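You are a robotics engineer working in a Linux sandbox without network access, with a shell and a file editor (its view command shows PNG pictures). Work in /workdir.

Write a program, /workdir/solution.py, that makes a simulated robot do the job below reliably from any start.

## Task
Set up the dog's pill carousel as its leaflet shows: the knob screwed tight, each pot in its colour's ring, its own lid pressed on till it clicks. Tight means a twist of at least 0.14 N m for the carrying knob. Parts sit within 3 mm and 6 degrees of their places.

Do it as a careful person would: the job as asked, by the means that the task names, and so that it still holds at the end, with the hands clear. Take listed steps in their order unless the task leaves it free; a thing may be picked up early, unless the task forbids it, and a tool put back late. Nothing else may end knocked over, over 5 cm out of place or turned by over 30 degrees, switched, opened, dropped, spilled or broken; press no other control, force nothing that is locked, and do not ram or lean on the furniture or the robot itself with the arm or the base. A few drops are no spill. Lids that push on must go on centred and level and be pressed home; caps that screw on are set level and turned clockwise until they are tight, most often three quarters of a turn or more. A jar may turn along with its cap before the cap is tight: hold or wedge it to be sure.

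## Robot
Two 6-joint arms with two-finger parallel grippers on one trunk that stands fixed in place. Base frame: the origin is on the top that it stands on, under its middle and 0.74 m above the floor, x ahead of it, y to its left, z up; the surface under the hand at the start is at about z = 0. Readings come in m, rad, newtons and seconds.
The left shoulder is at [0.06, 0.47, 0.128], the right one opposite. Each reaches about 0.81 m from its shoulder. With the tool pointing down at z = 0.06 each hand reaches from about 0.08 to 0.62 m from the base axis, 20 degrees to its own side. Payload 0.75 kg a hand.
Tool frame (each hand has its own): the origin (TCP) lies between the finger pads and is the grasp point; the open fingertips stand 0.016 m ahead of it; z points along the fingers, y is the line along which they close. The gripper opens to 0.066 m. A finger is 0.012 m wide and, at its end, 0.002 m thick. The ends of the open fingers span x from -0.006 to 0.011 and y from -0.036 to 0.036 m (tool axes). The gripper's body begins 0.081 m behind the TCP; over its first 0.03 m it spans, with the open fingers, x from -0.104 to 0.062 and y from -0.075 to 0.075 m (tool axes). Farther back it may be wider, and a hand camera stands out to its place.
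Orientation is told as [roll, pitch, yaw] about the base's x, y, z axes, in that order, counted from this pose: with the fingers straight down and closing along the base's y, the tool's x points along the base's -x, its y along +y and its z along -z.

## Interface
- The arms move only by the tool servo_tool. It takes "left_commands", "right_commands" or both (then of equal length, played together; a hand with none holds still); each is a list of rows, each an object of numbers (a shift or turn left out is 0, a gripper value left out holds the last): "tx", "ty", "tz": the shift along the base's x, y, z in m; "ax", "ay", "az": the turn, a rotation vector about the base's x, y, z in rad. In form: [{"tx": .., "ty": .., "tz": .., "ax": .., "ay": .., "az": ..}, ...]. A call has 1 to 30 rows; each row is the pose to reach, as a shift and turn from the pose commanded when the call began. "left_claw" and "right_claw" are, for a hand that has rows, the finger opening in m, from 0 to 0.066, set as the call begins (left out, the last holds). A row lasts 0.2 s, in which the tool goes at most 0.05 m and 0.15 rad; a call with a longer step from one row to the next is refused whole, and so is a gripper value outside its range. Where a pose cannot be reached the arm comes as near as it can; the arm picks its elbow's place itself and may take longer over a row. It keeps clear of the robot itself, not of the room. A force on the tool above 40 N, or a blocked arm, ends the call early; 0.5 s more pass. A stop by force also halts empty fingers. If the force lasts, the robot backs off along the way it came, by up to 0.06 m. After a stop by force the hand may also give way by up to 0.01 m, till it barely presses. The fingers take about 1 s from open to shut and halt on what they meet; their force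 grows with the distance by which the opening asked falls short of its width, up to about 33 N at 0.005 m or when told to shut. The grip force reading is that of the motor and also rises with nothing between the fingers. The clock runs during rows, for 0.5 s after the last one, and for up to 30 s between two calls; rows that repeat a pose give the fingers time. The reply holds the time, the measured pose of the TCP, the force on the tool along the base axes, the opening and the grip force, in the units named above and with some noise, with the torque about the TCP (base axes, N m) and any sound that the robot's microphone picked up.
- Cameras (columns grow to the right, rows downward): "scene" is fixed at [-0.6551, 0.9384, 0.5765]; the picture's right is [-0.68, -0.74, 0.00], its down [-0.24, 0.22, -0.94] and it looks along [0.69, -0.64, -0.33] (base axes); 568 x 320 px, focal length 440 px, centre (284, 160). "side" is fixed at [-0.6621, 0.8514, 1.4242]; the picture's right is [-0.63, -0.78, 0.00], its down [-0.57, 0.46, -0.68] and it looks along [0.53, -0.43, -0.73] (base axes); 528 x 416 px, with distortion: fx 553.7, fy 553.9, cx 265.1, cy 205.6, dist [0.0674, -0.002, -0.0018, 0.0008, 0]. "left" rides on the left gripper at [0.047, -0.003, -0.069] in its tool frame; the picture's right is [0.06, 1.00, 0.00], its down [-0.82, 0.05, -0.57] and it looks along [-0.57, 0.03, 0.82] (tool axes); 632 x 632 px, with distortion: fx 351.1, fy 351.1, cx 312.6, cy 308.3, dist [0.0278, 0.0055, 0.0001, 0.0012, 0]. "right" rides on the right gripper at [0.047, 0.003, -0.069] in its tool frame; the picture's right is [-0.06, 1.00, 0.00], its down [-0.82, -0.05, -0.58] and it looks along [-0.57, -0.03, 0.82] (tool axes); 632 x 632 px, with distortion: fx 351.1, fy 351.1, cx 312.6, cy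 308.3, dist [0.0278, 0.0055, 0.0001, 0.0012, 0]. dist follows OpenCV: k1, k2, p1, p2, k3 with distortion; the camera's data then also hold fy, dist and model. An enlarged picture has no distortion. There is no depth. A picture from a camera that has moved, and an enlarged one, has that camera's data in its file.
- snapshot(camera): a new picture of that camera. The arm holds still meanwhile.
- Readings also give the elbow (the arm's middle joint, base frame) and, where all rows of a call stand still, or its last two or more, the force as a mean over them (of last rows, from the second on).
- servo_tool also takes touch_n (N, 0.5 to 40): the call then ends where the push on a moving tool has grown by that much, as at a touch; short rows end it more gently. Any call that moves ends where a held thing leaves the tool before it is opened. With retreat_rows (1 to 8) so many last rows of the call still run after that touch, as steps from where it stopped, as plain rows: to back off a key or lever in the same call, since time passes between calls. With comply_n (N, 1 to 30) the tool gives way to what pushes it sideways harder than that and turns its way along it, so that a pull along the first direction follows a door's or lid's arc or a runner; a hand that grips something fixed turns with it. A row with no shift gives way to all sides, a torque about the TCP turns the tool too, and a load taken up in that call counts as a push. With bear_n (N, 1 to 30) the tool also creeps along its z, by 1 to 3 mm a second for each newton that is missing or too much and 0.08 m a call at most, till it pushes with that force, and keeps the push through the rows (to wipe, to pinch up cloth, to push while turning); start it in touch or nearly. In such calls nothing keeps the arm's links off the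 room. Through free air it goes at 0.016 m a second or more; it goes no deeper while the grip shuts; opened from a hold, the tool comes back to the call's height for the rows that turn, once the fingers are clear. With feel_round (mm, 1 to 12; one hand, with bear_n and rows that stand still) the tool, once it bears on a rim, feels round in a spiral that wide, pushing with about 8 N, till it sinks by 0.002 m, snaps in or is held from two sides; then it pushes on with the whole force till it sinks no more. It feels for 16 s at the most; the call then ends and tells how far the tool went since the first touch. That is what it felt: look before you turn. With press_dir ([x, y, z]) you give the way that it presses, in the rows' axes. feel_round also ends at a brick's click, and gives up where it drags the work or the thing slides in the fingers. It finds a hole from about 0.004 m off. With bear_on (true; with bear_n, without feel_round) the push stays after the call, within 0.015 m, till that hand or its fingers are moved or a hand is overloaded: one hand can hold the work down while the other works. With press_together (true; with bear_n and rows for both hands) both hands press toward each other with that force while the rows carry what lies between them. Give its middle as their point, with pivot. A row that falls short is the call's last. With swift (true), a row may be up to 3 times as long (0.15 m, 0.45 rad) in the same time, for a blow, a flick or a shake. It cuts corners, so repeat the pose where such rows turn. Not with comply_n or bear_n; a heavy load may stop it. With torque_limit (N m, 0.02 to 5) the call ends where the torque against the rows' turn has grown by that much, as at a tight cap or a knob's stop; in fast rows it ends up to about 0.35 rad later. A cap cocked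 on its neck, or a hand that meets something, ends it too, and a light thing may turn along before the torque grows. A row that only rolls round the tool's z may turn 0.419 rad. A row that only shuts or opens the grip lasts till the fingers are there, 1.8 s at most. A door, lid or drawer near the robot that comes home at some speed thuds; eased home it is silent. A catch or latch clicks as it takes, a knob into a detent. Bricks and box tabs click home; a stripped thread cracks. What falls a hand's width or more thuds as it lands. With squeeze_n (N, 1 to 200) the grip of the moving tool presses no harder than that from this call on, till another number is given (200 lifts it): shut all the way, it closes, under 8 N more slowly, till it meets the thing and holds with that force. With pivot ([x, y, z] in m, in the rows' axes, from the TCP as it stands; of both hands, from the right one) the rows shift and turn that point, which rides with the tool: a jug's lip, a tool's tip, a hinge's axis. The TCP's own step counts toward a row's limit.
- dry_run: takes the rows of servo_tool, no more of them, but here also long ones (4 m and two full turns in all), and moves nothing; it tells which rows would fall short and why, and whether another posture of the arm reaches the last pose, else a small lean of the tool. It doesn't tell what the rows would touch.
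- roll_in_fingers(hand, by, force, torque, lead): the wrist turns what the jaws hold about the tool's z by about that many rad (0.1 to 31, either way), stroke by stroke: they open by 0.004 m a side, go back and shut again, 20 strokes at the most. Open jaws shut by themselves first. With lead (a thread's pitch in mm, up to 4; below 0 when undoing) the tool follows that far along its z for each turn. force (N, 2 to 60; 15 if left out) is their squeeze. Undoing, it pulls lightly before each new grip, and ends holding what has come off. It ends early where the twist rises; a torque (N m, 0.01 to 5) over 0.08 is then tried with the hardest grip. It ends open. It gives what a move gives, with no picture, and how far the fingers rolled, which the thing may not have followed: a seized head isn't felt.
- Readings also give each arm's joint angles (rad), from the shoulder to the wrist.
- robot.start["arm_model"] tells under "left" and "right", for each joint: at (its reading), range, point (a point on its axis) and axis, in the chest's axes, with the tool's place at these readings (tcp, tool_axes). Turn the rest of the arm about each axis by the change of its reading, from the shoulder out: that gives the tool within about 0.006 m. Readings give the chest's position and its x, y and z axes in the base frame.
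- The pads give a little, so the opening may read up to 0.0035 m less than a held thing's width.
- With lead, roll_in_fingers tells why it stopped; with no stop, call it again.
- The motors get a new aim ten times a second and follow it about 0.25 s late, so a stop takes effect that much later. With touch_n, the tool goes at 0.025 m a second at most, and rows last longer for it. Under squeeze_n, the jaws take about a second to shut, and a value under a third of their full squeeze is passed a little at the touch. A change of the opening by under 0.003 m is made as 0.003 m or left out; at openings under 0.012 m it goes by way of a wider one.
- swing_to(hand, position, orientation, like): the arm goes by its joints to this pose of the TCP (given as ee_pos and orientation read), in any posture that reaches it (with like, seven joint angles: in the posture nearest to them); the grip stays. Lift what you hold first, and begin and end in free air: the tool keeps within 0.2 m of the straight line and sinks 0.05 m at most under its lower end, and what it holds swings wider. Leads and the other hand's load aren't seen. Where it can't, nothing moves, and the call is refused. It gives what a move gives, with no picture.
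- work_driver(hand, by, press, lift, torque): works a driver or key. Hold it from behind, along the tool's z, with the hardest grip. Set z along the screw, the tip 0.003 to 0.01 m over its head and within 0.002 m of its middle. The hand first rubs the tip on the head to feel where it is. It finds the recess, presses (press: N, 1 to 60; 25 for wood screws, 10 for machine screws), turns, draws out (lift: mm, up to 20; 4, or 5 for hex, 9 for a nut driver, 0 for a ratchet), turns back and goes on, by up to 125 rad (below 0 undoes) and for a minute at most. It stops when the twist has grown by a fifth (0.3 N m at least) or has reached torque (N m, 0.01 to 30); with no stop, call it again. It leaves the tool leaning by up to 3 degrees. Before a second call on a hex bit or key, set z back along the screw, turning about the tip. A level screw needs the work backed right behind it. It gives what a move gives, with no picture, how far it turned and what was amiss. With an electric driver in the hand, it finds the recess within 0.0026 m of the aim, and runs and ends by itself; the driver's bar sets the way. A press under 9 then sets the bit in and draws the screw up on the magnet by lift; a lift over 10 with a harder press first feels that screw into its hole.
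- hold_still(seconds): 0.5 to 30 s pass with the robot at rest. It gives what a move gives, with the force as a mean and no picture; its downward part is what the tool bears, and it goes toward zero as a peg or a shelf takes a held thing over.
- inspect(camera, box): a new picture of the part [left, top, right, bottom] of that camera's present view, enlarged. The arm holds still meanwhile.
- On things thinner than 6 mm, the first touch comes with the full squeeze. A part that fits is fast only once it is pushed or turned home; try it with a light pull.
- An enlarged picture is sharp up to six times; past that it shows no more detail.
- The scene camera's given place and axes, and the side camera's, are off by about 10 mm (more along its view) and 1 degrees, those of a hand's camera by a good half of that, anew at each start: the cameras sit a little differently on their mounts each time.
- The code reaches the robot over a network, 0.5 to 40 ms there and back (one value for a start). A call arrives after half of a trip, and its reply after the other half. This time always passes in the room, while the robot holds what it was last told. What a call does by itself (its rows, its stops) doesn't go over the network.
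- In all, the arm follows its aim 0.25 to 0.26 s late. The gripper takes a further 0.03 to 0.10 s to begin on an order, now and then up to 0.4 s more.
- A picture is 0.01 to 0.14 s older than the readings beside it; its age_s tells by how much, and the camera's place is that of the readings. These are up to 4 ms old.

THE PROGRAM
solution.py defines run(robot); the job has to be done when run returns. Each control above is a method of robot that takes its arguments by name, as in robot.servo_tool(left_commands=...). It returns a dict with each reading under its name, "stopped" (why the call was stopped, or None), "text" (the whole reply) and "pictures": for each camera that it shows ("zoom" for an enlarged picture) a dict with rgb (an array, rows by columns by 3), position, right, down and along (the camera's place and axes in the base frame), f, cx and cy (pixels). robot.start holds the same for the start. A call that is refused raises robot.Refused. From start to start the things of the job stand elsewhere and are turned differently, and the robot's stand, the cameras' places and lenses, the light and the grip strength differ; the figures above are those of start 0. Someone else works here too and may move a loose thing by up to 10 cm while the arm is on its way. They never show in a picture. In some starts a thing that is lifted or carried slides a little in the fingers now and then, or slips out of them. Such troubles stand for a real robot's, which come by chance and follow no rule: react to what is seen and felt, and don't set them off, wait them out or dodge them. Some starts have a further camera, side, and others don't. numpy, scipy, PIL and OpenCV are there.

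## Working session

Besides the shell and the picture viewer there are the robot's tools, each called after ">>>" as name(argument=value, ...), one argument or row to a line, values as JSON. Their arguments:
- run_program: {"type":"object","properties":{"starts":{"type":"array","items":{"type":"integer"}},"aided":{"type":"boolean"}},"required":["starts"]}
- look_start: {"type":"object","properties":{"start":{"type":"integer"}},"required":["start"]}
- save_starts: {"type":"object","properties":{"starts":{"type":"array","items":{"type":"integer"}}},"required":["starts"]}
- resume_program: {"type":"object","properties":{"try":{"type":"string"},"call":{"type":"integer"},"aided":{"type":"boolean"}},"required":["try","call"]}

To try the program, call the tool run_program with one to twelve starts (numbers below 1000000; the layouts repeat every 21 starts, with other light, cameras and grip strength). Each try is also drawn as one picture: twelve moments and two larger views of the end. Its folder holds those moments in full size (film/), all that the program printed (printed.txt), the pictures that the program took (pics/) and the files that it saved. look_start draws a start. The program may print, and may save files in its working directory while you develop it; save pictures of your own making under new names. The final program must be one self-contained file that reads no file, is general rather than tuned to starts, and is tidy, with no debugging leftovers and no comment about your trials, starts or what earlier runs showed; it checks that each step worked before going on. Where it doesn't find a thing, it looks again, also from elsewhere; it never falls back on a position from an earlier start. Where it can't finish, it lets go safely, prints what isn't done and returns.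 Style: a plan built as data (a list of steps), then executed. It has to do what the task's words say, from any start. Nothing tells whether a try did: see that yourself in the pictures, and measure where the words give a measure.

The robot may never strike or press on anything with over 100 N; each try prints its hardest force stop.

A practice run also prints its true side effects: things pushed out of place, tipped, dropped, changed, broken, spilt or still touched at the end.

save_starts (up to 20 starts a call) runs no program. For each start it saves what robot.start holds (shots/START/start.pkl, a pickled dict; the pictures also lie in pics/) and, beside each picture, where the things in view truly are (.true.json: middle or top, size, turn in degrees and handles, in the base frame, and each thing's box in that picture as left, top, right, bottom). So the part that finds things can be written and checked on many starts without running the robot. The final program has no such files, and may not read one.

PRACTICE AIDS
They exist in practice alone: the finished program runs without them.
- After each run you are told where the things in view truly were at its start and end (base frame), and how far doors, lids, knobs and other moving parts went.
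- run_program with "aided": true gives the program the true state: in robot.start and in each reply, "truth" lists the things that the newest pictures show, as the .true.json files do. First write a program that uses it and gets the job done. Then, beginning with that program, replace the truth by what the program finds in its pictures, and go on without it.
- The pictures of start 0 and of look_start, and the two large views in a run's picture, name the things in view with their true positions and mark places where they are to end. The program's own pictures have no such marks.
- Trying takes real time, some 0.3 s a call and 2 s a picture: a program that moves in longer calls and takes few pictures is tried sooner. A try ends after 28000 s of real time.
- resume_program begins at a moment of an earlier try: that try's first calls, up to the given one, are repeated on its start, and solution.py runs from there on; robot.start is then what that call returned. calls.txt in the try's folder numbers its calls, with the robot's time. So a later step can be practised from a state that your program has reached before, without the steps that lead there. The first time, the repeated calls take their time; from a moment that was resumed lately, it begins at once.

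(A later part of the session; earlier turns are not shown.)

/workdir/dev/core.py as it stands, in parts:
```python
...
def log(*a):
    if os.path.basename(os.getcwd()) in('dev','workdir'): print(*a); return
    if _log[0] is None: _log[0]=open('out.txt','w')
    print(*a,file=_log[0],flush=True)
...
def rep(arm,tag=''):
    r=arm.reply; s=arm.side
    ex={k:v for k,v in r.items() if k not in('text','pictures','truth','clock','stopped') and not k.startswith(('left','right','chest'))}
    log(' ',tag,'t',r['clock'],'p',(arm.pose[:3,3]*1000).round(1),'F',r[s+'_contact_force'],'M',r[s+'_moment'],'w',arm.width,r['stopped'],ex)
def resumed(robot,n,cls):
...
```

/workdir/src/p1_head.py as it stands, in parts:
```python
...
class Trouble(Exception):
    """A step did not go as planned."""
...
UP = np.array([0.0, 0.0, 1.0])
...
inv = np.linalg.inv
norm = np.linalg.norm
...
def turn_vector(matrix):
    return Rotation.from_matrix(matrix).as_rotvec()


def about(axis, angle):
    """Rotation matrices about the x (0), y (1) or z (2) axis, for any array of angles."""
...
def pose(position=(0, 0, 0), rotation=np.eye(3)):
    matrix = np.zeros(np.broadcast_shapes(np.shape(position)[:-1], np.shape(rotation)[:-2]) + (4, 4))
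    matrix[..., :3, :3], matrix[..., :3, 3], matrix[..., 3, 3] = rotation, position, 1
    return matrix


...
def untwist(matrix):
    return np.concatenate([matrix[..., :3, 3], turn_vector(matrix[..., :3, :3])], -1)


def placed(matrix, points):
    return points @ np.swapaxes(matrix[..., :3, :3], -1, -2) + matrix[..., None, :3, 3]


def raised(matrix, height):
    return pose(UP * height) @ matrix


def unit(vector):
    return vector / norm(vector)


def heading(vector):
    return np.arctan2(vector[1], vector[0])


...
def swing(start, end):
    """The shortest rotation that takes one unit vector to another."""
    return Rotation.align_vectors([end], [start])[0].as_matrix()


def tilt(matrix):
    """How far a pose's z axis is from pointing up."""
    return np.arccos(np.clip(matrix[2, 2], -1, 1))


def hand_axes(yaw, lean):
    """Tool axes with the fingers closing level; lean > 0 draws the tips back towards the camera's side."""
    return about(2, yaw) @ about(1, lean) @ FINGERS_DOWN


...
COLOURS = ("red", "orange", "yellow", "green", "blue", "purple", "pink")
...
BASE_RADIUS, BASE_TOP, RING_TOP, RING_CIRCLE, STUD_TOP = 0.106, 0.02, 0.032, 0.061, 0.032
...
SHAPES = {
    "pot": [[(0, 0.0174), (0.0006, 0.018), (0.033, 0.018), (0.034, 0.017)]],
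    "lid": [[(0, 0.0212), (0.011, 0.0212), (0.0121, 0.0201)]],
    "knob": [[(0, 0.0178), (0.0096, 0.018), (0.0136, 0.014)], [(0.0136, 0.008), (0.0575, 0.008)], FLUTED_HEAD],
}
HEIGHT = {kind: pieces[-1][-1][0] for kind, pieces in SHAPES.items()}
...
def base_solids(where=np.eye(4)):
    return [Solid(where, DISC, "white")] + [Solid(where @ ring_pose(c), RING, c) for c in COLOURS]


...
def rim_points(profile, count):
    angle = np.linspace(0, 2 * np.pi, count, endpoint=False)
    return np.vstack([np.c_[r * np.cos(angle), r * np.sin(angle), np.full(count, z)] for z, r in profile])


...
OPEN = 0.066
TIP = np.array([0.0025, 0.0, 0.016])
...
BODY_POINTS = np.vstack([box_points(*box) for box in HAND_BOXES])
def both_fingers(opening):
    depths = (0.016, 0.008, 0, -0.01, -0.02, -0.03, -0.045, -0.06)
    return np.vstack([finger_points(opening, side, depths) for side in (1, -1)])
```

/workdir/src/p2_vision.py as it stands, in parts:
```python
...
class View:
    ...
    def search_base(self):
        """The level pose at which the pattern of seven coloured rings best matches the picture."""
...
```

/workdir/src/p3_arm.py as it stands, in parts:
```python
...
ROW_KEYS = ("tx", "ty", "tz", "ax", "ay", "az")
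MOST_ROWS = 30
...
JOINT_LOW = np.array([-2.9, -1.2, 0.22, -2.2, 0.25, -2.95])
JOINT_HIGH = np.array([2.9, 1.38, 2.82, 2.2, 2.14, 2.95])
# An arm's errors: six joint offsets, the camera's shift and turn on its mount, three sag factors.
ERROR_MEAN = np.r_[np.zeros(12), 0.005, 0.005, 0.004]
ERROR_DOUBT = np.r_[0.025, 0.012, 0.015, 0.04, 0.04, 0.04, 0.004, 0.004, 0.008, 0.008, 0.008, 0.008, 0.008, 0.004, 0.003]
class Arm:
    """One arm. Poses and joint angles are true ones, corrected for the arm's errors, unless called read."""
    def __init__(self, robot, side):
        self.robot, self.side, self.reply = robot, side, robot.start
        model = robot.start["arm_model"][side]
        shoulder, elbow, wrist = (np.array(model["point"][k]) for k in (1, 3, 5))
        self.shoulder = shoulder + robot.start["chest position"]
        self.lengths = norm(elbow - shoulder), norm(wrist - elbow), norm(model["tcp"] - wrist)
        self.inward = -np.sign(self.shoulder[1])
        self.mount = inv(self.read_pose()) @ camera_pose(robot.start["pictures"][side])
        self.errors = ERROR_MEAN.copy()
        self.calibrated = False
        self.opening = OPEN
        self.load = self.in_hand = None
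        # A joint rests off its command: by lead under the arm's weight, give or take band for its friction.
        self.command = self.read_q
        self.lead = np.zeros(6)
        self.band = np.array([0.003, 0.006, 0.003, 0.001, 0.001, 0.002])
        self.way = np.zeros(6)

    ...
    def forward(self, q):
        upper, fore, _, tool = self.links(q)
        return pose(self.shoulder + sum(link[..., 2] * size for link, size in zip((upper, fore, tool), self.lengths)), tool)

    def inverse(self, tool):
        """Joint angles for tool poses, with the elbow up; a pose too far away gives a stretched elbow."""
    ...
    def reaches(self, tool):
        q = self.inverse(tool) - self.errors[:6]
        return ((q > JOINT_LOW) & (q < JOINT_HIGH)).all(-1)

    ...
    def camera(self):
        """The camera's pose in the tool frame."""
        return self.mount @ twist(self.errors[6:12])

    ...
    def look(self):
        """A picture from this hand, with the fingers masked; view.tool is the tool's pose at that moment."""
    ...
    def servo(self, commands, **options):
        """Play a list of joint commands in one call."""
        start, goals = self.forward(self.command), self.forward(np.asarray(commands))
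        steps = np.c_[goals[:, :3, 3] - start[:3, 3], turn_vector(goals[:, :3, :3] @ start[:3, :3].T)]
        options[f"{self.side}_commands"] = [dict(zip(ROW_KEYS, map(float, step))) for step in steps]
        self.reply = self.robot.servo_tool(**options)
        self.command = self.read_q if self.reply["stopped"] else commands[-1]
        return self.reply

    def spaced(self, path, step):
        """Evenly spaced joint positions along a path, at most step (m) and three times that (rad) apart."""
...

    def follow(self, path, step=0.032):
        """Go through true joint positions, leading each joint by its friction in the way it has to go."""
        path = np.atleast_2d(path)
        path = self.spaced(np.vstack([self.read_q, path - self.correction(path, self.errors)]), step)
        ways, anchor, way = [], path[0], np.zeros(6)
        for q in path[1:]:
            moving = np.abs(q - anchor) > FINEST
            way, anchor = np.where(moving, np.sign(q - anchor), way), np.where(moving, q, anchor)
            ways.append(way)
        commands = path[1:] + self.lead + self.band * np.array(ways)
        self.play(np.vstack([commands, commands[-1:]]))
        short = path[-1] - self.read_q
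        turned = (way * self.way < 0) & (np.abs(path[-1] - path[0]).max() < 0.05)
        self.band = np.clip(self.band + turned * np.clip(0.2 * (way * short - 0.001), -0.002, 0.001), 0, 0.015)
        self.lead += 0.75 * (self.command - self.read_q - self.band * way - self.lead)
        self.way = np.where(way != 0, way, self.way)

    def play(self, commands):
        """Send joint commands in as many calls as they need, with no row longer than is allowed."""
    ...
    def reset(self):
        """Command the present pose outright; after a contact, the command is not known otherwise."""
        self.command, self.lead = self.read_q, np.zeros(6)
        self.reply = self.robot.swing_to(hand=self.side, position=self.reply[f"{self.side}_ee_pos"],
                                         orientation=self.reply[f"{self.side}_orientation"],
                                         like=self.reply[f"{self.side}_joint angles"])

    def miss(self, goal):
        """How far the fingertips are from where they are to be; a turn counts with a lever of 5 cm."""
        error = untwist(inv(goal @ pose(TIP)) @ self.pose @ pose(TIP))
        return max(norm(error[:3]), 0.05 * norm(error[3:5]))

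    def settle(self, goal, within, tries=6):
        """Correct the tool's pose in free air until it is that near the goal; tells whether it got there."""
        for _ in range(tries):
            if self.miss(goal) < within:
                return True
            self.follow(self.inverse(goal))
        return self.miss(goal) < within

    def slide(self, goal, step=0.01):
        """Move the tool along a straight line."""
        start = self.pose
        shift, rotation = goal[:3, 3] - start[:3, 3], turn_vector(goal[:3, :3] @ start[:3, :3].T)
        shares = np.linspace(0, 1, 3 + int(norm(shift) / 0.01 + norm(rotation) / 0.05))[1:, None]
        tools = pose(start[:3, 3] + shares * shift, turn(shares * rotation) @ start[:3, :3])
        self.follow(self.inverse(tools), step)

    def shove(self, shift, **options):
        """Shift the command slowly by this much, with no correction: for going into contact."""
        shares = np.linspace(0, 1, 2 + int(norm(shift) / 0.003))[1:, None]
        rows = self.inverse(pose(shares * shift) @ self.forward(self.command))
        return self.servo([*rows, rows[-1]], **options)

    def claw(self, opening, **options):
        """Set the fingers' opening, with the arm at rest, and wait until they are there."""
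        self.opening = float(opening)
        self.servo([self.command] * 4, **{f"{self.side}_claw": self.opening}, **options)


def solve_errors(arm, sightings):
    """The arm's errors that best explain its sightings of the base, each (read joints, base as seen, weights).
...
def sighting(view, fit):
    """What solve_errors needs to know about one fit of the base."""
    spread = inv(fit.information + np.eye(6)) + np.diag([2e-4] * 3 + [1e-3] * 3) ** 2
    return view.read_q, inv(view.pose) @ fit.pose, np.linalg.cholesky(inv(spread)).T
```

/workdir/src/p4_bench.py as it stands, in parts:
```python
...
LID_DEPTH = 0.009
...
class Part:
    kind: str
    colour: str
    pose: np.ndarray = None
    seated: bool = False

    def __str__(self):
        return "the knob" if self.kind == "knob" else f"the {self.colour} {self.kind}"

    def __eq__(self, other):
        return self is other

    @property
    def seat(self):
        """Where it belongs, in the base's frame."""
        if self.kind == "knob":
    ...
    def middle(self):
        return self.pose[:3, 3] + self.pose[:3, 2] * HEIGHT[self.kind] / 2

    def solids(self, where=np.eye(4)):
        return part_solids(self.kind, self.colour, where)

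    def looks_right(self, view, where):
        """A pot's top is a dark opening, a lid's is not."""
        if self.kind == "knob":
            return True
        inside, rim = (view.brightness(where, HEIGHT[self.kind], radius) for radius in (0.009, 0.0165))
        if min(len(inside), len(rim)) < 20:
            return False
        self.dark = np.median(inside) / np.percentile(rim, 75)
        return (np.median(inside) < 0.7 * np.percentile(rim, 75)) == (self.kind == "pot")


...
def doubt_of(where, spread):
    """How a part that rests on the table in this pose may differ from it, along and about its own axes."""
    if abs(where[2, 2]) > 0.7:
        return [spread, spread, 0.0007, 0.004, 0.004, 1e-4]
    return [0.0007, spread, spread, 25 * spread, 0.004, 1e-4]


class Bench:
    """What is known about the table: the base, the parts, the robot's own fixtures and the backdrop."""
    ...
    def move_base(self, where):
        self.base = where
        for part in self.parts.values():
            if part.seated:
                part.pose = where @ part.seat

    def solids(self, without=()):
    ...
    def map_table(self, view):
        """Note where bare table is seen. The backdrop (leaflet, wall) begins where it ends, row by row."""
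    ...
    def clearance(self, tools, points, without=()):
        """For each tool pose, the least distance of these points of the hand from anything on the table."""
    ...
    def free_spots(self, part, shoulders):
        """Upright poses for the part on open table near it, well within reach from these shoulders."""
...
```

```bash
cd /workdir; python - <<'EOF'
import re
def sub(f,a,b,n=1):
    s=open(f).read(); assert s.count(a)>=1,(f,a); open(f,'w').write(s.replace(a,b,n))
f='src/p1_head.py'
sub(f,'''def placed(matrix, points):''','''def steps(start, goals):
    """The shifts and turns, along and about the base's axes, that lead from one pose to others."""
    return np.c_[goals[:, :3, 3] - start[:3, 3], turn_vector(goals[:, :3, :3] @ start[:3, :3].T)]


def placed(matrix, points):''')
f='src/p3_arm.py'
sub(f,'''# An arm's errors''','''JOINT_STIFFNESS = np.array([430, 430, 150, 55, 55, 25])
# An arm's errors''')
sub(f,'''        start, goals = self.forward(self.command), self.forward(np.asarray(commands))
        steps = np.c_[goals[:, :3, 3] - start[:3, 3], turn_vector(goals[:, :3, :3] @ start[:3, :3].T)]
        options[f"{self.side}_commands"] = [dict(zip(ROW_KEYS, map(float, step))) for step in steps]
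        self.reply = self.robot.servo_tool(**options)
        self.command = self.read_q if self.reply["stopped"] else commands[-1]
''','''        rows = steps(self.forward(self.command), self.forward(np.asarray(commands)))
        options[f"{self.side}_commands"] = [dict(zip(ROW_KEYS, map(float, row))) for row in rows]
        self.reply = self.robot.servo_tool(**options)
        self.command = self.read_q + self.lead if self.reply["stopped"] else commands[-1]
        self.heard += f" {self.reply.get('heard', '')}"
        if self.reply.get('heard') or self.reply['stopped']: log('  !!', self.side, self.reply['clock'], self.reply.get('heard'), self.reply['stopped'])
''')
sub(f,'''        self.load = self.in_hand = None
''','''        self.load = self.in_hand = None
        self.heard = ""
''')
sub(f,'''    def follow(self, path, step=0.032):
        """Go through true joint positions, leading each joint by its friction in the way it has to go."""''','''    def follow(self, path, step=0.032, free=True):
        """Go through true joint positions, leading each joint by its friction in the way it has to go.

        A move that ends in free air shows how far the joints fall short, and the leads are adjusted by that.
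        """''')
sub(f,'''        short = path[-1] - self.read_q
        turned = (way * self.way < 0) & (np.abs(path[-1] - path[0]).max() < 0.05)
        self.band = np.clip(self.band + turned * np.clip(0.2 * (way * short - 0.001), -0.002, 0.001), 0, 0.015)
        self.lead += 0.75 * (self.command - self.read_q - self.band * way - self.lead)
''','''        if free:
            short = path[-1] - self.read_q
            turned = (way * self.way < 0) & (np.abs(path[-1] - path[0]).max() < 0.05)
            self.band = np.clip(self.band + turned * np.clip(0.2 * (way * short - 0.001), -0.002, 0.001), 0, 0.015)
            self.lead += 0.75 * (self.command - self.read_q - self.band * way - self.lead)
''')
sub(f,'''    def slide(self, goal, step=0.01):''','''    def slide(self, goal, step=0.01, free=True):''')
sub(f,'''        self.follow(self.inverse(tools), step)
''','''        self.follow(self.inverse(tools), step, free)
''')
s=open(f).read()
a=s.index('    def shove('); b=s.index('    def claw(')
s=s[:a]+'''    def press(self, force):
        """Bear straight down on what the tool touches, by leading each joint for the torque that it lacks."""
        felt = np.r_[self.reply[f"{self.side}_contact_force"], self.reply[f"{self.side}_moment"]]
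        levers = steps(self.forward(self.read_q), self.forward(self.read_q + 1e-5 * np.eye(6))) / 1e-5
        change = levers @ (felt - [0, 0, force, 0, 0, 0]) / JOINT_STIFFNESS
        self.play(self.command + np.outer([0.5, 1, 1], change))

    def relax(self):
        """Stop pushing and stay."""
        self.play([self.read_q + self.lead] * 2)

'''+s[b:]
open(f,'w').write(s)

f='src/p4_bench.py'
sub(f,'''    seated: bool = False
''','''    seated: bool = False
    lift: float = 0.0  # how far a seated part still is above its place
    last_seen: np.ndarray = None
''')
sub(f,'''    def solids(self, where=np.eye(4)):
        return part_solids''','''    def lose(self):
        if self.pose is not None:
            self.last_seen = self.middle
        self.pose, self.seated = None, False

    def solids(self, where=np.eye(4)):
        return part_solids''')
sub(f,"        self.dark = np.median(inside) / np.percentile(rim, 75)\n","")
sub(f,"part.pose = where @ part.seat\n","part.pose = where @ raised(part.seat, part.lift)\n")
EOF
cat > src/p5_job.py <<'EOF'
# ------------------------------------------------------------------------------ getting about

YAWS = np.arange(-np.pi, np.pi, np.pi / 18)
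BASE_DOUBT = [0.02] * 3 + [0.1] * 3
# Where a hand looks from to cover its side of the table: azimuth and radius from the shoulder, height, lean.
SWEEP = np.array([(-0.3, 0.2, 0.27, 0.3), (0.35, 0.3, 0.3, 0.1), (0.95, 0.36, 0.28, 0.1),
                  (0.8, 0.22, 0.27, 0.3), (1.6, 0.24, 0.27, 0.3)])


class Robot:
    """Both arms at the bench: moving clear of things, and looking for them."""

    def __init__(self, robot):
        self.arms = [Arm(robot, side) for side in ("left", "right")]
        self.bench = Bench([arm.shoulder for arm in self.arms])
        self.dice = np.random.default_rng(0)

    def other(self, arm):
        return self.arms[arm is self.arms[0]]

    def nearest_first(self, point):
        return sorted(self.arms, key=lambda arm: norm(point - arm.shoulder))

    def room(self, arm, tools):
        """Clearance of the hand and its load from things and from the layer over the table, at each tool pose."""
        points = [BODY_POINTS, both_fingers(arm.width)]
        if arm.load:
            points += [placed(arm.in_hand, rim_points(profile, 10)) for profile in SHAPES[arm.load.kind]]
        points = np.vstack(points)
        return np.minimum(self.bench.clearance(tools, points, [arm.load]), placed(tools, points)[..., 2].min(-1) - 0.02)

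    def routes(self, arm, ends):
        """Joint paths between two tool poses: ever higher arcs, then detours by way of a third posture."""
        first, last = arm.inverse(ends)
        for height in (0, 0.08, 0.11, 0.14, 0.18, 0.23):
            tops = arm.inverse(np.array([raised(end, max(height - end[2, 3], 0)) for end in ends]))
            yield np.array([first, *np.clip(tops, JOINT_LOW, JOINT_HIGH), last])
        for _ in range(80):
            tops = arm.inverse(np.array([raised(end, self.dice.uniform(0, 0.1)) for end in ends]))
            via = tops[0] + (tops[1] - tops[0]) * self.dice.random(6) + self.dice.normal(0, 0.15, 6)
            yield np.array([first, *np.clip([tops[0], via, tops[1]], JOINT_LOW, JOINT_HIGH), last])

    def travel(self, arm, goal):
        """Take the hand to a pose, by the first route that keeps clear of everything."""
        ends = np.array([arm.pose, goal])
        at_ends = self.room(arm, ends)
        best = (-np.inf, None)
        for k, route in enumerate(self.routes(arm, ends)):
            path = arm.spaced(route, 0.015)
            tools = arm.forward(path)
            away = norm((tools[:, None] - ends)[..., :2, 3], axis=2)
            spare = (self.room(arm, tools) - np.minimum((at_ends - 0.002 + 0.3 * away).min(1), 0.025)).min()
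            best = max(best, (spare, path), key=lambda option: option[0])
            if spare >= 0:
                break
        if k > 5: log('  route', k, round(best[0], 4), at_ends.round(3), arm.inverse(ends).round(2).tolist())
        if best[0] < -0.012:
            raise Trouble(f"the {arm.side} arm has no clear way")
        arm.follow(best[1][1:])

    def park(self, arm):
        """Lift the hand and swing it aside, out of the other arm's way."""
        goal = pose(arm.shoulder * [1, 1, 0] + [0.25, 0, 0.24], hand_axes(0, 0))
        if arm.miss(goal) > 0.04:
            self.travel(arm, goal)

    def viewpoints(self, arm, target, distances, leans):
        """Clear tool poses within reach, from which the target shows between the fingers."""
        ray = arm.camera[:3, :3] @ unit([0, -0.3, 1])
        yaw, lean, distance = (grid.ravel() for grid in np.meshgrid(YAWS[::2], leans, distances))
        axes = hand_axes(yaw, lean)
        tools = pose(target - (axes @ (arm.camera[:3, 3] + distance[:, None] * ray)[..., None])[..., 0], axes)
        tools = tools[arm.reaches(tools) & ((axes @ ray)[:, 2] < -0.6) & (tools[:, 2, 3] > 0.09)]
        return tools[self.room(arm, tools) > 0.025] if len(tools) else tools

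    def sweep(self, arm, stray=0):
        """Pictures from high up that cover the arm's side of the table."""
        self.park(self.other(arm))
        for azimuth, radius, height, lean in SWEEP + stray * self.dice.uniform(-1, 1, SWEEP.shape) * [0.3, 0.03, 0.02, 0.2]:
            axes = about(2, azimuth * arm.inward)
            self.travel(arm, pose(arm.shoulder * [1, 1, 0] + axes @ [radius, 0, height], axes @ hand_axes(0, lean)))
            yield arm.look()

    def views_of(self, point, distance, count):
        """Pictures of a place on the table from several sides, the handiest first."""
        arm = self.nearest_first(point)[0]
        self.park(self.other(arm))
        tools = self.viewpoints(arm, point * [1, 1, 0], [distance], (0.6, 0.4, 0.2, 0, -0.2))
        for _ in range(count):
            if len(tools):
                chosen = tools[norm(arm.inverse(tools) - arm.q, axis=1).argmin()]
                tools = tools[tools[:, :3, 1] @ chosen[:3, 1] < 0.3]
                self.travel(arm, chosen)
                yield arm.look()

    def search(self, point):
        """Pictures for finding a lost thing: of the place where it was, then of the whole table."""
        if point is not None:
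            yield from self.views_of(point, 0.3, 3)
        for arm in self.arms if point is None else self.nearest_first(point):
            yield from self.sweep(arm, stray=1)

    def find(self, part):
        for view in self.search(part.last_seen):
            fit = self.bench.spot(view, part)
            if fit:
                part.pose = fit.pose
                log('  found', part, part.middle.round(3), round(fit.support, 2))
                return
        raise Trouble(f"{part} is not to be seen")

    def spot_base(self, view):
        """Fit the base wherever it shows in the picture."""
        guess = view.search_base()
        fit = None if guess is None else view.fit(base_solids(), guess, BASE_DOUBT, 0.02)
        return fit if fit and fit.support > 0.35 and fit.count > 150 else None

    def find_base(self):
        for view in self.search(self.bench.base[:3, 3]):
            fit = self.spot_base(view)
            if fit:
                self.bench.move_base(level(fit.pose))
                log('  found base', fit.pose[:3, 3].round(3), round(fit.support, 2))
                return
        raise Trouble("the base is not to be seen")

    def calibrate(self, arm):
        """Look at the base from many postures, and solve for the arm's errors. Returns the base's pose."""
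        self.park(self.other(arm))
        sightings = []

        def note(view):
            fit = self.spot_base(view)
            if fit:
                sightings.append(sighting(view, fit))
                arm.errors, base, misfit = solve_errors(arm, sightings)
                self.bench.move_base(base)
                self.bench.map_table(view)
                log('calib', arm.side, round(fit.support, 2), round(misfit, 2), base[:2, 3].round(4), arm.q.round(2))
            return fit

        for _ in range(16):
            if not sightings:
                if not (note(arm.look()) or any(map(note, self.sweep(arm))) or any(map(note, self.sweep(arm, stray=1)))):
                    raise Trouble("the base is not to be seen")
            tools = self.viewpoints(arm, self.bench.base[:3, 3], (0.19, 0.25, 0.33), np.arange(-0.6, 0.9, 0.2))
            joints = arm.inverse(tools) * [1, 1, 1, 1, 1, 0.4]
            used = np.array([q for q, _, _ in sightings]) * [1, 1, 1, 1, 1, 0.4]
            self.travel(arm, tools[norm(joints[:, None] - used, axis=2).min(1).argmax()])
            if not note(arm.look()):
                any(map(note, self.sweep(arm)))
            if len(sightings) >= 9:
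                arm.calibrated = True
                return self.bench.base
        raise Trouble(f"the {arm.side} arm could not be calibrated")

    def agree(self, bases):
        """No arm can tell the offset of its own waist; choose both so that they see the base at one place."""
        def turned(offsets):
            return [pose(arm.shoulder, about(2, offset)) @ pose(-arm.shoulder) @ bases[arm]
                    for arm, offset in zip(self.arms, offsets)]

        def misfit(offsets):
            left, right = turned(offsets)
            return np.r_[untwist(inv(left) @ right)[[0, 1, 5]] / [0.001, 0.001, 0.004], offsets / ERROR_DOUBT[0]]

        best = least_squares(misfit, np.zeros(2))
        log('agree', best.x, best.cost)
        if best.cost > 15:
            return False
        for arm, offset in zip(self.arms, best.x):
            arm.errors[0] += offset
        self.bench.move_base(turned(best.x)[1])
        return True

    def calibrate_arms(self):
        """Calibrate each arm, and once more if they disagree, as they do when the base is moved in between."""
        bases = {}
        for arm in self.arms * 2:
            bases[arm] = self.calibrate(arm)
            if len(bases) == 2 and self.agree(bases):
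                return

    def survey(self):
        """Look the table over, and note where it is bare and where the loose parts are."""
        self.bench.bare[:] = 0
        best = {}
        for arm in self.arms[::-1]:
            for view in self.sweep(arm):
                self.bench.map_table(view)
                for key, part in self.bench.parts.items():
                    fit = None if part.seated else self.bench.spot(view, part)
                    if fit and fit.support * fit.count ** 0.25 > best.get(key, 0):
                        best[key], part.pose = fit.support * fit.count ** 0.25, fit.pose
        log(self.bench.base[:3, 3].round(4), [(str(p), None if p.pose is None else p.middle.round(3).tolist()) for p in self.bench.parts.values()])
EOF
python - <<'EOF'
f='/workdir/src/p1_head.py'
s=open(f).read()
s=s.replace('''def hand_axes(yaw, lean):''','''def level(matrix):
    """The nearest pose that stands upright on the table."""
    return pose(matrix[:3, 3] * [1, 1, 0], about(2, heading(matrix[:3, 0])))


def hand_axes(yaw, lean):''')
open(f,'w').write(s)
EOF
cat > src/p6_hands.py <<'EOF'
# ------------------------------------------------------------------------------ handling

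PAD = np.array([0.0, 0.0, 0.01])
HOVER = 0.045
GRIP_HEIGHT = {"pot": 0.022, "lid": 0.0085, "knob": 0.067}
GRIP_WIDTH = {"pot": 0.036, "lid": 0.0424, "knob": 0.0316}
SPINS = pose(rotation=about(2, YAWS))
HELD_DOUBT = [0.003, 0.001, 0.003, 0.01, 0.06, 1e-4]
# The leans of a grip against its part's axis, each with a penalty: for upright parts and for lying ones.
LEANS = [(0, 0)] + [(way * lean, 4 * lean) for lean in np.arange(0.08, 0.9, 0.08) for way in (1, -1)]
RIGHTING_LEANS = [(way * lean, 2 * abs(lean - 0.95) + 0.4 * (way > 0)) for lean in np.arange(0.65, 1.4, 0.1) for way in (1, -1)]

Move = namedtuple("Move", "cost arm grip pick put")
NO_MOVE = Move(np.inf, None, None, None, None)


def grip_on(kind, lean):
    """The tool's pose in a part's frame; the fingers close along the part's y axis."""
    if kind == "knob":
        return pose(UP * GRIP_HEIGHT[kind], hand_axes(0, lean)) @ pose(-PAD)
    return pose(UP * (GRIP_HEIGHT[kind] + 0.007 * abs(np.sin(lean))), hand_axes(0, lean)) @ pose(-PAD - [TIP[0], 0, 0])


class Handler(Robot):
    """Choosing grips, and picking and putting parts by eye."""

    def cost(self, arm, tools, opening, part):
        """How awkward each tool pose is for taking or leaving a part; infinite where it is impossible."""
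        cost = np.full(len(tools), np.inf)
        good = arm.reaches(tools) & arm.reaches(raised(tools, 0.02)) & (placed(tools, BODY_POINTS)[..., 2].min(1) > 0.01)
        if good.any():
            tools, q = tools[good], arm.inverse(tools[good])
            body = np.minimum(self.bench.clearance(tools, BODY_POINTS, [part]), placed(tools, BODY_POINTS)[..., 2].min(1))
            fingers = self.bench.clearance(tools, both_fingers(opening), [part])
            cost[good] = np.where((body > 0.002) & (fingers > 0), 0, np.inf) + (
                3 * np.maximum(1 - body / 0.025, 0) ** 2 + 3 * np.maximum(1 - fingers / 0.008, 0) ** 2
                + 2 * np.maximum(0.6 - q[:, 2], 0) + 0.02 * q[:, 5] ** 2 + 2 * np.maximum(0.5 - q[:, 4], 0))
        return cost

    def put_cost(self, arm, puts, part, seating):
        """At a ring, the camera is best outside the base, from where it sees the other rings."""
        cost = self.cost(arm, puts, GRIP_WIDTH[part.kind] + (0.005 if seating else 0.02), part)
        if seating and part.kind != "knob":
            cost += 0.5 - 0.5 * puts[:, :3, 0] @ self.bench.base[:3, :3] @ unit(part.seat[:3, 3] * [1, 1, 0])
        return cost

    def plan(self, arm, part, goals, leans, seating):
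        """The easiest way for the arm to take the part and bring it to one of these poses."""
        best = NO_MOVE
        spins = SPINS if abs(part.pose[2, 2]) > 0.9 else SPINS[::len(SPINS) // 2]
        for lean, penalty in leans:
            if penalty < best.cost and len(goals):
                grip = grip_on(part.kind, lean)
                picks, puts = part.pose @ spins @ grip, (goals[:, None] @ SPINS @ grip).reshape(-1, 4, 4)
                taking = penalty + self.cost(arm, picks, OPEN, part)
                if taking.min() < best.cost:
                    leaving = self.put_cost(arm, puts, part, seating)
                    move = Move(taking.min() + leaving.min(), arm, grip, picks[taking.argmin()], puts[leaving.argmin()])
                    best = min(best, move, key=lambda option: option.cost)
        return best

    def fetch(self, part):
        """Take a part in a grip that can seat it. If need be, first stand it up where the better arm gets at it."""
        for relays in range(4):
            if part.pose is None:
                self.find(part)
            seat, upright = self.bench.base @ part.seat, tilt(part.pose) < 0.5
            leans = LEANS[:1] if part.kind == "knob" else LEANS[:13]
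            direct = min((self.plan(arm, part, seat[None], leans, True) if upright else NO_MOVE for arm in self.arms),
                         key=lambda option: option.cost)
            relay = NO_MOVE
            if direct.cost > (2.8 if relays == 0 else 99):
                seater = self.nearest_first(seat[:3, 3])[0]
                relay = min((self.plan(arm, part, self.bench.free_spots(part, [arm.shoulder, seater.shoulder]),
                                       LEANS if upright else RIGHTING_LEANS, False) for arm in self.arms),
                            key=lambda option: option.cost)
            move = relay if relay.cost < direct.cost - 1 else direct
            if not move.arm:
                break
            log(part, 'direct' if move is direct else 'relay', move.arm.side, round(direct.cost, 2), round(relay.cost, 2), 'lean', np.arcsin(move.grip[0, 2]).round(2), 'at', part.middle.round(3), 'to', move.put[:3, 3].round(3), 'q', move.arm.inverse(np.array([move.pick, move.put])).round(2).tolist(), 't', move.arm.reply['clock'])
            self.pick(part, move)
            if move is direct:
                return move
            self.set_down(move.arm, move.put)
        part.lose()
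        raise Trouble(f"there is no good grip on {part}")

    def refit(self, view, part, search):
        """Bring a loose part's pose up to date; it has to be about where it was."""
        fit = view.fit(part.solids(), part.pose, doubt_of(part.pose, 0.005), search, self.bench.solids([part]))
        log('  refit', round(fit.support, 2), fit.count, (untwist(inv(part.pose) @ fit.pose) * 1000).round(1))
        if fit.support < 0.35:
            fit = self.bench.spot(view, part)
            if not fit:
                part.lose()
                raise Trouble(f"{part} is not where it was")
            if norm(fit.pose[:3, 3] - part.pose[:3, 3]) > 0.015 or fit.pose[:3, 2] @ part.pose[:3, 2] < 0.95:
                part.pose = fit.pose
                raise Trouble(f"{part} has moved")
            fit = view.fit(part.solids(), pose(fit.pose[:3, 3], part.pose[:3, :3]), doubt_of(part.pose, 0.005), 0.003)
        part.pose = fit.pose

    def glance(self, view, without):
        """Note any other loose parts that show nearby in the picture, as they may have been moved."""
        for part in self.bench.parts.values():
            fit = None if part.seated or part in without else self.bench.spot(view, part)
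            if fit and fit.support > 0.65 and norm(fit.pose[:2, 3] - view.tool[:2, 3]) < 0.15:
                if part.pose is None or norm(fit.pose[:3, 3] - part.pose[:3, 3]) > 0.008: log('  glance', part, None if part.pose is None else part.pose[:3, 3].round(3), fit.pose[:3, 3].round(3), round(fit.support, 2))
                part.pose = fit.pose

    def pick(self, part, move):
        arm, relative = move.arm, inv(part.pose) @ move.pick
        self.park(self.other(arm))
        if arm.opening < OPEN:
            arm.claw(OPEN)
        self.travel(arm, raised(move.pick, HOVER))
        view = arm.look()
        self.refit(view, part, 0.012)
        self.glance(view, [part])
        if self.bench.clearance((part.pose @ relative)[None], both_fingers(OPEN), [part]) < -0.002:
            raise Trouble(f"something is in the way of {part}")
        arm.settle(raised(part.pose @ relative, 0.03), 0.004, 2)
        arm.slide(raised(part.pose @ relative, 0.005))
        self.refit(arm.look(), part, 0.004)
        arm.settle(part.pose @ relative, 0.001, 4)
        log('  at grip', (untwist(inv(part.pose @ relative) @ arm.pose) * 1000).round(1))
        arm.claw(0, squeeze_n=200)
        if abs(arm.width - GRIP_WIDTH[part.kind] + 0.0015) > 0.004:
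            raise Trouble(f"the fingers missed {part}")
        view = arm.look()
        self.refit(view, part, 0.003)
        arm.load, arm.in_hand = part, inv(view.tool) @ part.pose
        arm.slide(raised(arm.pose, 0.025))
        self.check_load(arm, arm.look())

    def check_load(self, arm, view):
        """Measure how the part lies in the fingers."""
        part = arm.load
        guess, others = view.tool @ arm.in_hand, self.bench.solids([part])
        fit = view.fit(part.solids(), guess, [1e-4] * 3 + [1e-3] * 3, 0.0005, others)
        loose = view.fit(part.solids(), guess, HELD_DOUBT, 0.004, others)
        log('  held', round(fit.support, 2), round(loose.support, 2), fit.count, (untwist(inv(guess) @ loose.pose) * 1000).round(1), arm.width)
        if loose.support > fit.support + 0.25:
            fit = loose
            arm.in_hand = inv(view.tool) @ fit.pose
            log('  SLID')
        part.pose = view.tool @ arm.in_hand
        if not self.holds(arm) or (fit.support < 0.25 and fit.count > 20):
            raise Trouble(f"{part} has slipped")

    @staticmethod
    def holds(arm):
        return arm.load is not None and arm.width > GRIP_WIDTH[arm.load.kind] - 0.008

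    def check_base(self, view, search=0.004):
        """Bring the base's pose up to date; it has to be about where it was."""
        others = [s for part in self.bench.parts.values() if part.pose is not None for s in part.solids(part.pose)]
        fit = view.fit(base_solids(), self.bench.base, [0.003, 0.003, 0.001, 0.004, 0.004, 0.02], search, others)
        log('  base', round(fit.support, 2), fit.count, (untwist(inv(self.bench.base) @ fit.pose) * 1000).round(1))
        if fit.support < 0.25:
            raise Trouble("the base is not where it was")
        self.bench.move_base(fit.pose)

    @staticmethod
    def aligned(arm, goal):
        """The tool pose, nearest to the present one, that puts the held part upright on the goal."""
        now = arm.pose @ arm.in_hand
        return pose(goal[:3, 3], swing(now[:3, 2], goal[:3, 2]) @ now[:3, :3]) @ inv(arm.in_hand)

    @staticmethod
    def let_go(arm, opening):
        part, arm.load = arm.load, None
        part.pose = arm.pose @ arm.in_hand
        arm.relax()
        arm.claw(opening)
        arm.slide(raised(arm.pose, HOVER))

    def set_down(self, arm, put):
        """Stand the held part on the table."""
        part = arm.load
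        spot = pose((put @ arm.in_hand)[:3, 3] * [1, 1, 0])
        self.travel(arm, raised(put, 0.03))
        self.check_load(arm, arm.look())
        goal = self.aligned(arm, spot)
        arm.settle(raised(goal, 0.006), 0.002)
        arm.slide(raised(goal, -0.002), free=False)
        log('  down', (untwist(inv(goal) @ arm.pose) * 1000).round(1), arm.reply[arm.side + '_contact_force'])
        self.let_go(arm, OPEN)
        part.pose = level(part.pose)
EOF
cat > src/p7_steps.py <<'EOF'
# ------------------------------------------------------------------------------ the job

# How far above its place a part first meets its seat, and where it comes to rest before it is pressed or screwed.
ENTRY = {"pot": RING_TOP - BASE_TOP, "lid": LID_DEPTH, "knob": STUD_TOP - BASE_TOP}
REST = {"pot": 0.0, "lid": 0.002, "knob": 0.0073}
PITCH = 0.00125
ROLL_LIMIT = 2.7
TIGHT = 0.35  # N m beyond the wrist's friction
ATTEMPTS = 5


class Job(Handler):
    """The steps of the plan. Each checks its own result, and raises Trouble if that is not right."""

    def insert(self, part):
        """Fetch a part and lower it into its seat. Returns the arm, which still holds it."""
        move = self.fetch(part)
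        arm, entry = move.arm, ENTRY[part.kind]
        self.travel(arm, raised(move.put, entry + 0.035))
        self.line_up(arm, entry + 0.012, 0.003, search=0.012)
        for _ in range(4):
            goal = self.line_up(arm, entry + 0.003, 0.0008)
            arm.slide(raised(goal, max(entry - 0.006, REST[part.kind] - 0.001)), 0.004, free=False)
            log('  enter', ((arm.pose - goal)[:3, 3] * 1000).round(1), arm.reply[arm.side + '_contact_force'])
            if (arm.pose - goal)[2, 3] < entry - 0.0025:
                arm.slide(raised(goal, REST[part.kind] - 0.001), 0.004, free=False)
            arm.press(8)
            log('  rest', ((arm.pose - goal)[:3, 3] * 1000).round(1), arm.reply[arm.side + '_contact_force'])
            if (arm.pose - goal)[2, 3] < REST[part.kind] + 0.002:
                return arm
            arm.slide(raised(goal, entry + 0.008))
        raise Trouble(f"{part} does not go in")

    def line_up(self, arm, height, within, search=0.004):
        """Bring the held part that high over its seat, by eye. Returns the tool pose that seats it."""
        view = arm.look()
        self.check_load(arm, view)
        self.check_base(view, search)
        goal = self.aligned(arm, self.bench.base @ arm.load.seat)
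        arm.settle(raised(goal, height), within, 5)
        log('  over', ((arm.pose - goal)[:3, 3] * 1000).round(1))
        return goal

    def offset(self, view, part):
        """How a seated part lies against its place, along and about its axes."""
        self.check_base(view, 0.008)
        fit = view.fit(part.solids(), part.pose, [0.001, 0.001, 0.002, 0.03, 0.03, 1e-4], 0.003, self.bench.solids([part]))
        log('  seat', part, round(fit.support, 2), fit.count, (untwist(inv(self.bench.base @ part.seat) @ fit.pose) * 1000).round(1))
        if fit.support < 0.25:
            part.lose()
            raise Trouble(f"{part} is not in its place")
        return untwist(inv(self.bench.base @ part.seat) @ fit.pose)

    def release(self, arm, opening):
        part = arm.load
        self.let_go(arm, opening)
        part.seated = True
        self.bench.move_base(self.bench.base)

    # ---- the knob

    def start_knob(self, knob):
        """Set the knob on its stud and turn it far enough for the thread to take."""
        arm = self.insert(knob)
        knob.lift = REST["knob"]
        self.turn_knob(arm, knob, np.inf)
        self.release(arm, 0.05)
        knob.lift = self.offset(arm.look(), knob)[2]

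    def turn_knob(self, arm, knob, limit):
        """Turn the held knob clockwise to the end of the wrist's range; tells whether the twist reached the limit."""
        pace, count = 0.14 if knob.lift > 0.002 else 0.06, MOST_ROWS
        while arm.command[5] < ROLL_LIMIT - 0.01:
            before = arm.command[5]
            rolls = np.unique(np.minimum(before + pace * np.arange(1, count + 1), ROLL_LIMIT))
            rows = np.tile(arm.command, (len(rolls), 1))
            rows[:, 5] = rolls
            rows = arm.inverse(pose(np.outer(before - rolls, UP * PITCH / (2 * np.pi))) @ arm.forward(rows))
            if arm.servo(rows, torque_limit=0.2)["stopped"]:
                pace, count = 0.02, 2
            knob.lift -= (arm.command[5] - before) * PITCH / (2 * np.pi)
            log('  turn', arm.q[5].round(2), arm.reply[arm.side + '_contact_force'], arm.reply[arm.side + '_moment'], 'lift', round(knob.lift * 1000, 1))
            if arm.reply[f"{arm.side}_moment"][2] > limit:
                return True
        return False

    def tighten_knob(self, knob):
        arm, friction = self.nearest_first(knob.middle)[0], 0.08
        self.park(self.other(arm))

        def grip():
            q = arm.inverse(knob.pose @ grip_on("knob", 0))
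            return arm.forward(np.r_[q[:5], -ROLL_LIMIT])

        arm.claw(0.05)
        self.travel(arm, raised(grip(), 0.03))
        knob.lift = self.offset(arm.look(), knob)[2]
        for _ in range(14):
            self.bench.move_base(self.bench.base)
            arm.follow(arm.inverse(grip()), 0.045)
            friction = max(friction, abs(arm.reply[f"{arm.side}_moment"][2]))
            knob.lift = self.offset(arm.look(), knob)[2]
            arm.settle(grip(), 0.001, 3)
            arm.claw(0, squeeze_n=200)
            tight = self.turn_knob(arm, knob, friction + TIGHT)
            arm.relax()
            arm.claw(0.05)
            if tight:
                arm.slide(raised(arm.pose, 0.03))
                view = arm.look()
                self.check_base(view, 0.02)
                if self.offset(view, knob)[2] > 0.002:
                    raise Trouble("the knob jams above its seat")
                knob.lift = 0.0
                return
        raise Trouble("the knob does not get tight")

    # ---- pots and lids

    def seat_pot(self, pot):
        arm = self.insert(pot)
        self.release(arm, GRIP_WIDTH["pot"] + 0.008)
        self.offset(arm.look(), pot)

    def close_lid(self, lid):
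        arm = self.insert(lid)
        start = arm.pose
        for force in (12, 16, 20, 24):
            if "snap" in arm.heard or (start - arm.pose)[2, 3] > 0.004:
                break
            arm.press(force)
            log('  press', force, ((arm.pose - start)[:3, 3] * 1000).round(1), arm.reply[arm.side + '_contact_force'], arm.reply[arm.side + '_moment'])
        self.release(arm, GRIP_WIDTH["lid"] + 0.006)
        self.offset(arm.look(), lid)
        if "snap" not in arm.heard:
            self.push_home(arm, lid)

    def push_home(self, arm, lid):
        """Press on the middle of a lid with the shut fingertips until it clicks."""
        arm.claw(0)
        top = placed(lid.pose, np.array([UP * HEIGHT["lid"]]))[0]
        goal = pose(top, arm.pose[:3, :3]) @ pose(-TIP)
        arm.settle(raised(goal, 0.008), 0.001)
        arm.slide(raised(goal, -0.001), 0.004, free=False)
        for force in (10, 16, 22, 27, 32, 36):
            if "snap" not in arm.heard:
                arm.press(force)
                log('  push', force, ((arm.pose - goal)[:3, 3] * 1000).round(1), arm.reply[arm.side + '_contact_force'], arm.reply[arm.side + '_moment'])
        arm.relax()
        arm.slide(raised(arm.pose, HOVER))
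        arm.claw(OPEN)
        self.offset(arm.look(), lid)
        if "snap" not in arm.heard:
            log('  NO SNAP')

    # ---- running the plan

    def recover(self):
        """After a trouble: put down what is still held, lift the hands clear and make sure of the base."""
        for arm in self.arms:
            arm.reset()
            if arm.load and not self.holds(arm):
                arm.load.lose()
                arm.load = None
            if arm.load:
                arm.slide(raised(arm.pose, 0.03))
                part = arm.load
                puts = (self.bench.free_spots(part, [arm.shoulder])[:, None] @ SPINS @ inv(arm.in_hand)).reshape(-1, 4, 4)
                self.set_down(arm, puts[self.put_cost(arm, puts, part, False).argmin()])
            elif arm.pose[2, 3] < 0.11:
                if arm.opening < arm.width:
                    arm.claw(min(arm.width + 0.008, OPEN))
                arm.slide(raised(arm.pose, 0.04))
            if arm.opening < OPEN:
                arm.claw(OPEN)
        if all(arm.calibrated for arm in self.arms):
            self.find_base()

    def perform(self, step, refused):
        """Do a step, recovering and trying again after each trouble; tells whether it got done."""
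        parts = [self.bench.parts[step.part]] if step.part else []
        for attempt in range(ATTEMPTS):
            try:
                if attempt:
                    self.recover()
                for arm in self.arms:
                    arm.heard = ""
                step.action(self, *parts)
                return True
            except (Trouble, refused) as trouble:
                print(f"{step.name}: {trouble}")
                log('TROUBLE', step.name, trouble, max(arm.reply['clock'] for arm in self.arms))
        return False

    def wake(self):
        for arm in self.arms:
            arm.reset()

    def stand_back(self):
        for arm in self.arms:
            self.park(arm)


Step = namedtuple("Step", "name action part needs")
KNOB = ("knob", "grey")
PLAN = [
    Step("take over the arms", Job.wake, None, None),
    Step("calibrate the arms", Job.calibrate_arms, None, None),
    Step("survey the table", Job.survey, None, "calibrate the arms"),
    Step("set the knob on its stud", Job.start_knob, KNOB, "survey the table"),
    Step("screw the knob tight", Job.tighten_knob, KNOB, "set the knob on its stud"),
    *(Step(f"seat the {c} pot", Job.seat_pot, ("pot", c), "survey the table") for c in COLOURS),
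    *(Step(f"press the {c} lid on", Job.close_lid, ("lid", c), f"seat the {c} pot") for c in COLOURS),
    Step("take the hands clear", Job.stand_back, None, None),
]


def run(robot):
    job, undone = Job(robot), []
    for step in PLAN:
        if step.needs in undone or not job.perform(step, robot.Refused):
            undone.append(step.name)
    print("Not done: " + "; ".join(undone) if undone else "The pill carousel is set up.")
    log('END', undone)
EOF
cat > solution.py <<'EOF'
import sys; sys.path.insert(0,'/workdir/dev')
from core import *
EOF
cd dev; python -c "
from core import *
print(len(PLAN))"
```

```text
20
```

>>> run_program(
  starts=[0,3],
)

```text
start 0: the program ran to its end; ended at 1661 s after 1223 calls; force stops 0; side effects: none; picture: runs/019_start0/film.png
truly, at the start (base frame, m): pill carousel base middle [0.252, -0.151, 0.016], turned -93.0 degrees; day pot middle [0.236, 0.285, 0.017], turned 14.0 degrees; day pot middle [0.263, 0.2, 0.017], turned -167.0 degrees; day pot middle [0.032, 0.223, 0.017], turned 60.0 degrees; day pot middle [0.407, -0.103, 0.017], turned -164.0 degrees; day pot middle [0.259, 0.044, 0.017], turned 150.0 degrees; day pot middle [0.438, -0.019, 0.017], turned -23.0 degrees; day pot middle [0.164, 0.183, 0.017], turned 11.0 degrees; day lid middle [0.181, -0.355, 0.006], turned 73.0 degrees; day lid middle [0.427, -0.189, 0.006], turned 170.0 degrees; day lid middle [0.06, -0.212, 0.006], turned -166.0 degrees; day lid middle [0.373, -0.481, 0.006], turned 68.0 degrees; day lid middle [0.34, -0.397, 0.006], turned 53.0 degrees; day lid middle [0.204, -0.512, 0.006], turned -53.0 degrees; day lid middle [0.251, -0.378, 0.006], turned -178.0 degrees; carrying knob middle [0.54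, -0.395, 0.017], turned -124.0 degrees
truly, at the end (base frame, m): pill carousel base middle [0.194, -0.067, 0.016], turned -133.0 degrees; day pot middle [0.239, -0.108, 0.037], turned -155.0 degrees; day pot middle [0.189, -0.127, 0.037], turned -29.0 degrees; day pot middle [0.144, -0.1, 0.037], turned -170.0 degrees; day pot middle [0.136, -0.049, 0.037], turned 143.0 degrees; day pot middle [0.172, -0.01, 0.037], turned -175.0 degrees; day pot middle [0.225, -0.015, 0.037], turned 144.0 degrees; day pot middle [0.254, -0.058, 0.037], turned -74.0 degrees; day lid middle [0.239, -0.108, 0.051], turned 151.0 degrees; day lid middle [0.189, -0.127, 0.051], turned 178.0 degrees; day lid middle [0.144, -0.1, 0.051], turned 111.0 degrees; day lid middle [0.136, -0.049, 0.051], turned 25.0 degrees; day lid middle [0.172, -0.01, 0.051], turned -50.0 degrees; day lid middle [0.225, -0.015, 0.051], turned -176.0 degrees; day lid middle [0.254, -0.058, 0.051], turned -41.0 degrees; carrying knob middle [0.194, -0.067, 0.06], turned -60.0 degrees
seat the red pot: the red pot does not go in
seat the red pot: the red pot does not go in
seat the orange pot: the orange pot does not go in
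seat the blue pot: the blue pot does not go in
The pill carousel is set up.

start 3: the program ran to its end; ended at 1362 s after 1107 calls; force stops 0; side effects: none; picture: runs/019_start3/film.png
truly, at the start (base frame, m): pill carousel base middle [0.328, -0.071, 0.016], turned -88.0 degrees; day pot middle [0.125, 0.041, 0.017], turned 62.0 degrees; day pot middle [0.495, 0.204, 0.017], turned 25.0 degrees; day pot middle [0.354, 0.329, 0.017], turned -11.0 degrees; day pot middle [0.398, 0.212, 0.017], turned -47.0 degrees; day pot middle [0.224, 0.247, 0.017], turned 96.0 degrees; day pot middle [0.34, 0.124, 0.017], turned -87.0 degrees; day pot middle [0.423, 0.099, 0.017], turned -19.0 degrees; day lid middle [0.278, -0.304, 0.006], turned -177.0 degrees; day lid middle [0.488, -0.096, 0.006], turned 76.0 degrees; day lid middle [0.484, -0.32, 0.006], turned 155.0 degrees; day lid middle [0.464, -0.428, 0.006], turned 33.0 degrees; day lid middle [0.082, -0.286, 0.006], turned 142.0 degrees; day lid middle [0.136, -0.141, 0.006], turned -112.0 degrees; day lid middle [0.405, -0.283, 0.006], turned -51.0 degrees; carrying knob middle [0.216, -0.526, 0.017], turned 129.0 degrees
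truly, at the end (base frame, m): pill carousel base middle [0.328, -0.072, 0.016], turned -89.0 degrees; day pot middle [0.389, -0.07, 0.037], turned 156.0 degrees; day pot middle [0.366, -0.119, 0.037], turned 106.0 degrees; day pot middle [0.315, -0.132, 0.037], turned -44.0 degrees; day pot middle [0.273, -0.099, 0.037], turned 67.0 degrees; day pot middle [0.272, -0.047, 0.037], turned 119.0 degrees; day pot middle [0.313, -0.013, 0.037], turned -118.0 degrees; day pot middle [0.365, -0.023, 0.037], turned -110.0 degrees; day lid middle [0.389, -0.07, 0.051], turned -56.0 degrees; day lid middle [0.366, -0.119, 0.051], turned 115.0 degrees; day lid middle [0.315, -0.132, 0.051], turned -141.0 degrees; day lid middle [0.273, -0.099, 0.051], turned 23.0 degrees; day lid middle [0.272, -0.047, 0.051], turned 12.0 degrees; day lid middle [0.313, -0.013, 0.051], turned 70.0 degrees; day lid middle [0.365, -0.023, 0.051], turned -139.0 degrees; carrying knob middle [0.216, -0.526, 0.017], turned 129.0 degrees
set the knob on its stud: there is no good grip on the knob
set the knob on its stud: there is no good grip on the knob
set the knob on its stud: there is no good grip on the knob
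set the knob on its stud: there is no good grip on the knob
set the knob on its stud: there is no good grip on the knob
seat the red pot: the red pot does not go in
seat the red pot: the red pot does not go in
seat the red pot: the red pot does not go in
seat the red pot: the red pot does not go in
seat the orange pot: the orange pot has moved
seat the orange pot: the orange pot has slipped
seat the orange pot: the orange pot has slipped
seat the yellow pot: the yellow pot does not go in
seat the yellow pot: the yellow pot does not go in
press the orange lid on: the orange lid has slipped
press the orange lid on: the orange lid has slipped
press the orange lid on: the orange lid has slipped
press the orange lid on: the orange lid has slipped
Not done: set the knob on its stud; screw the knob tight
```

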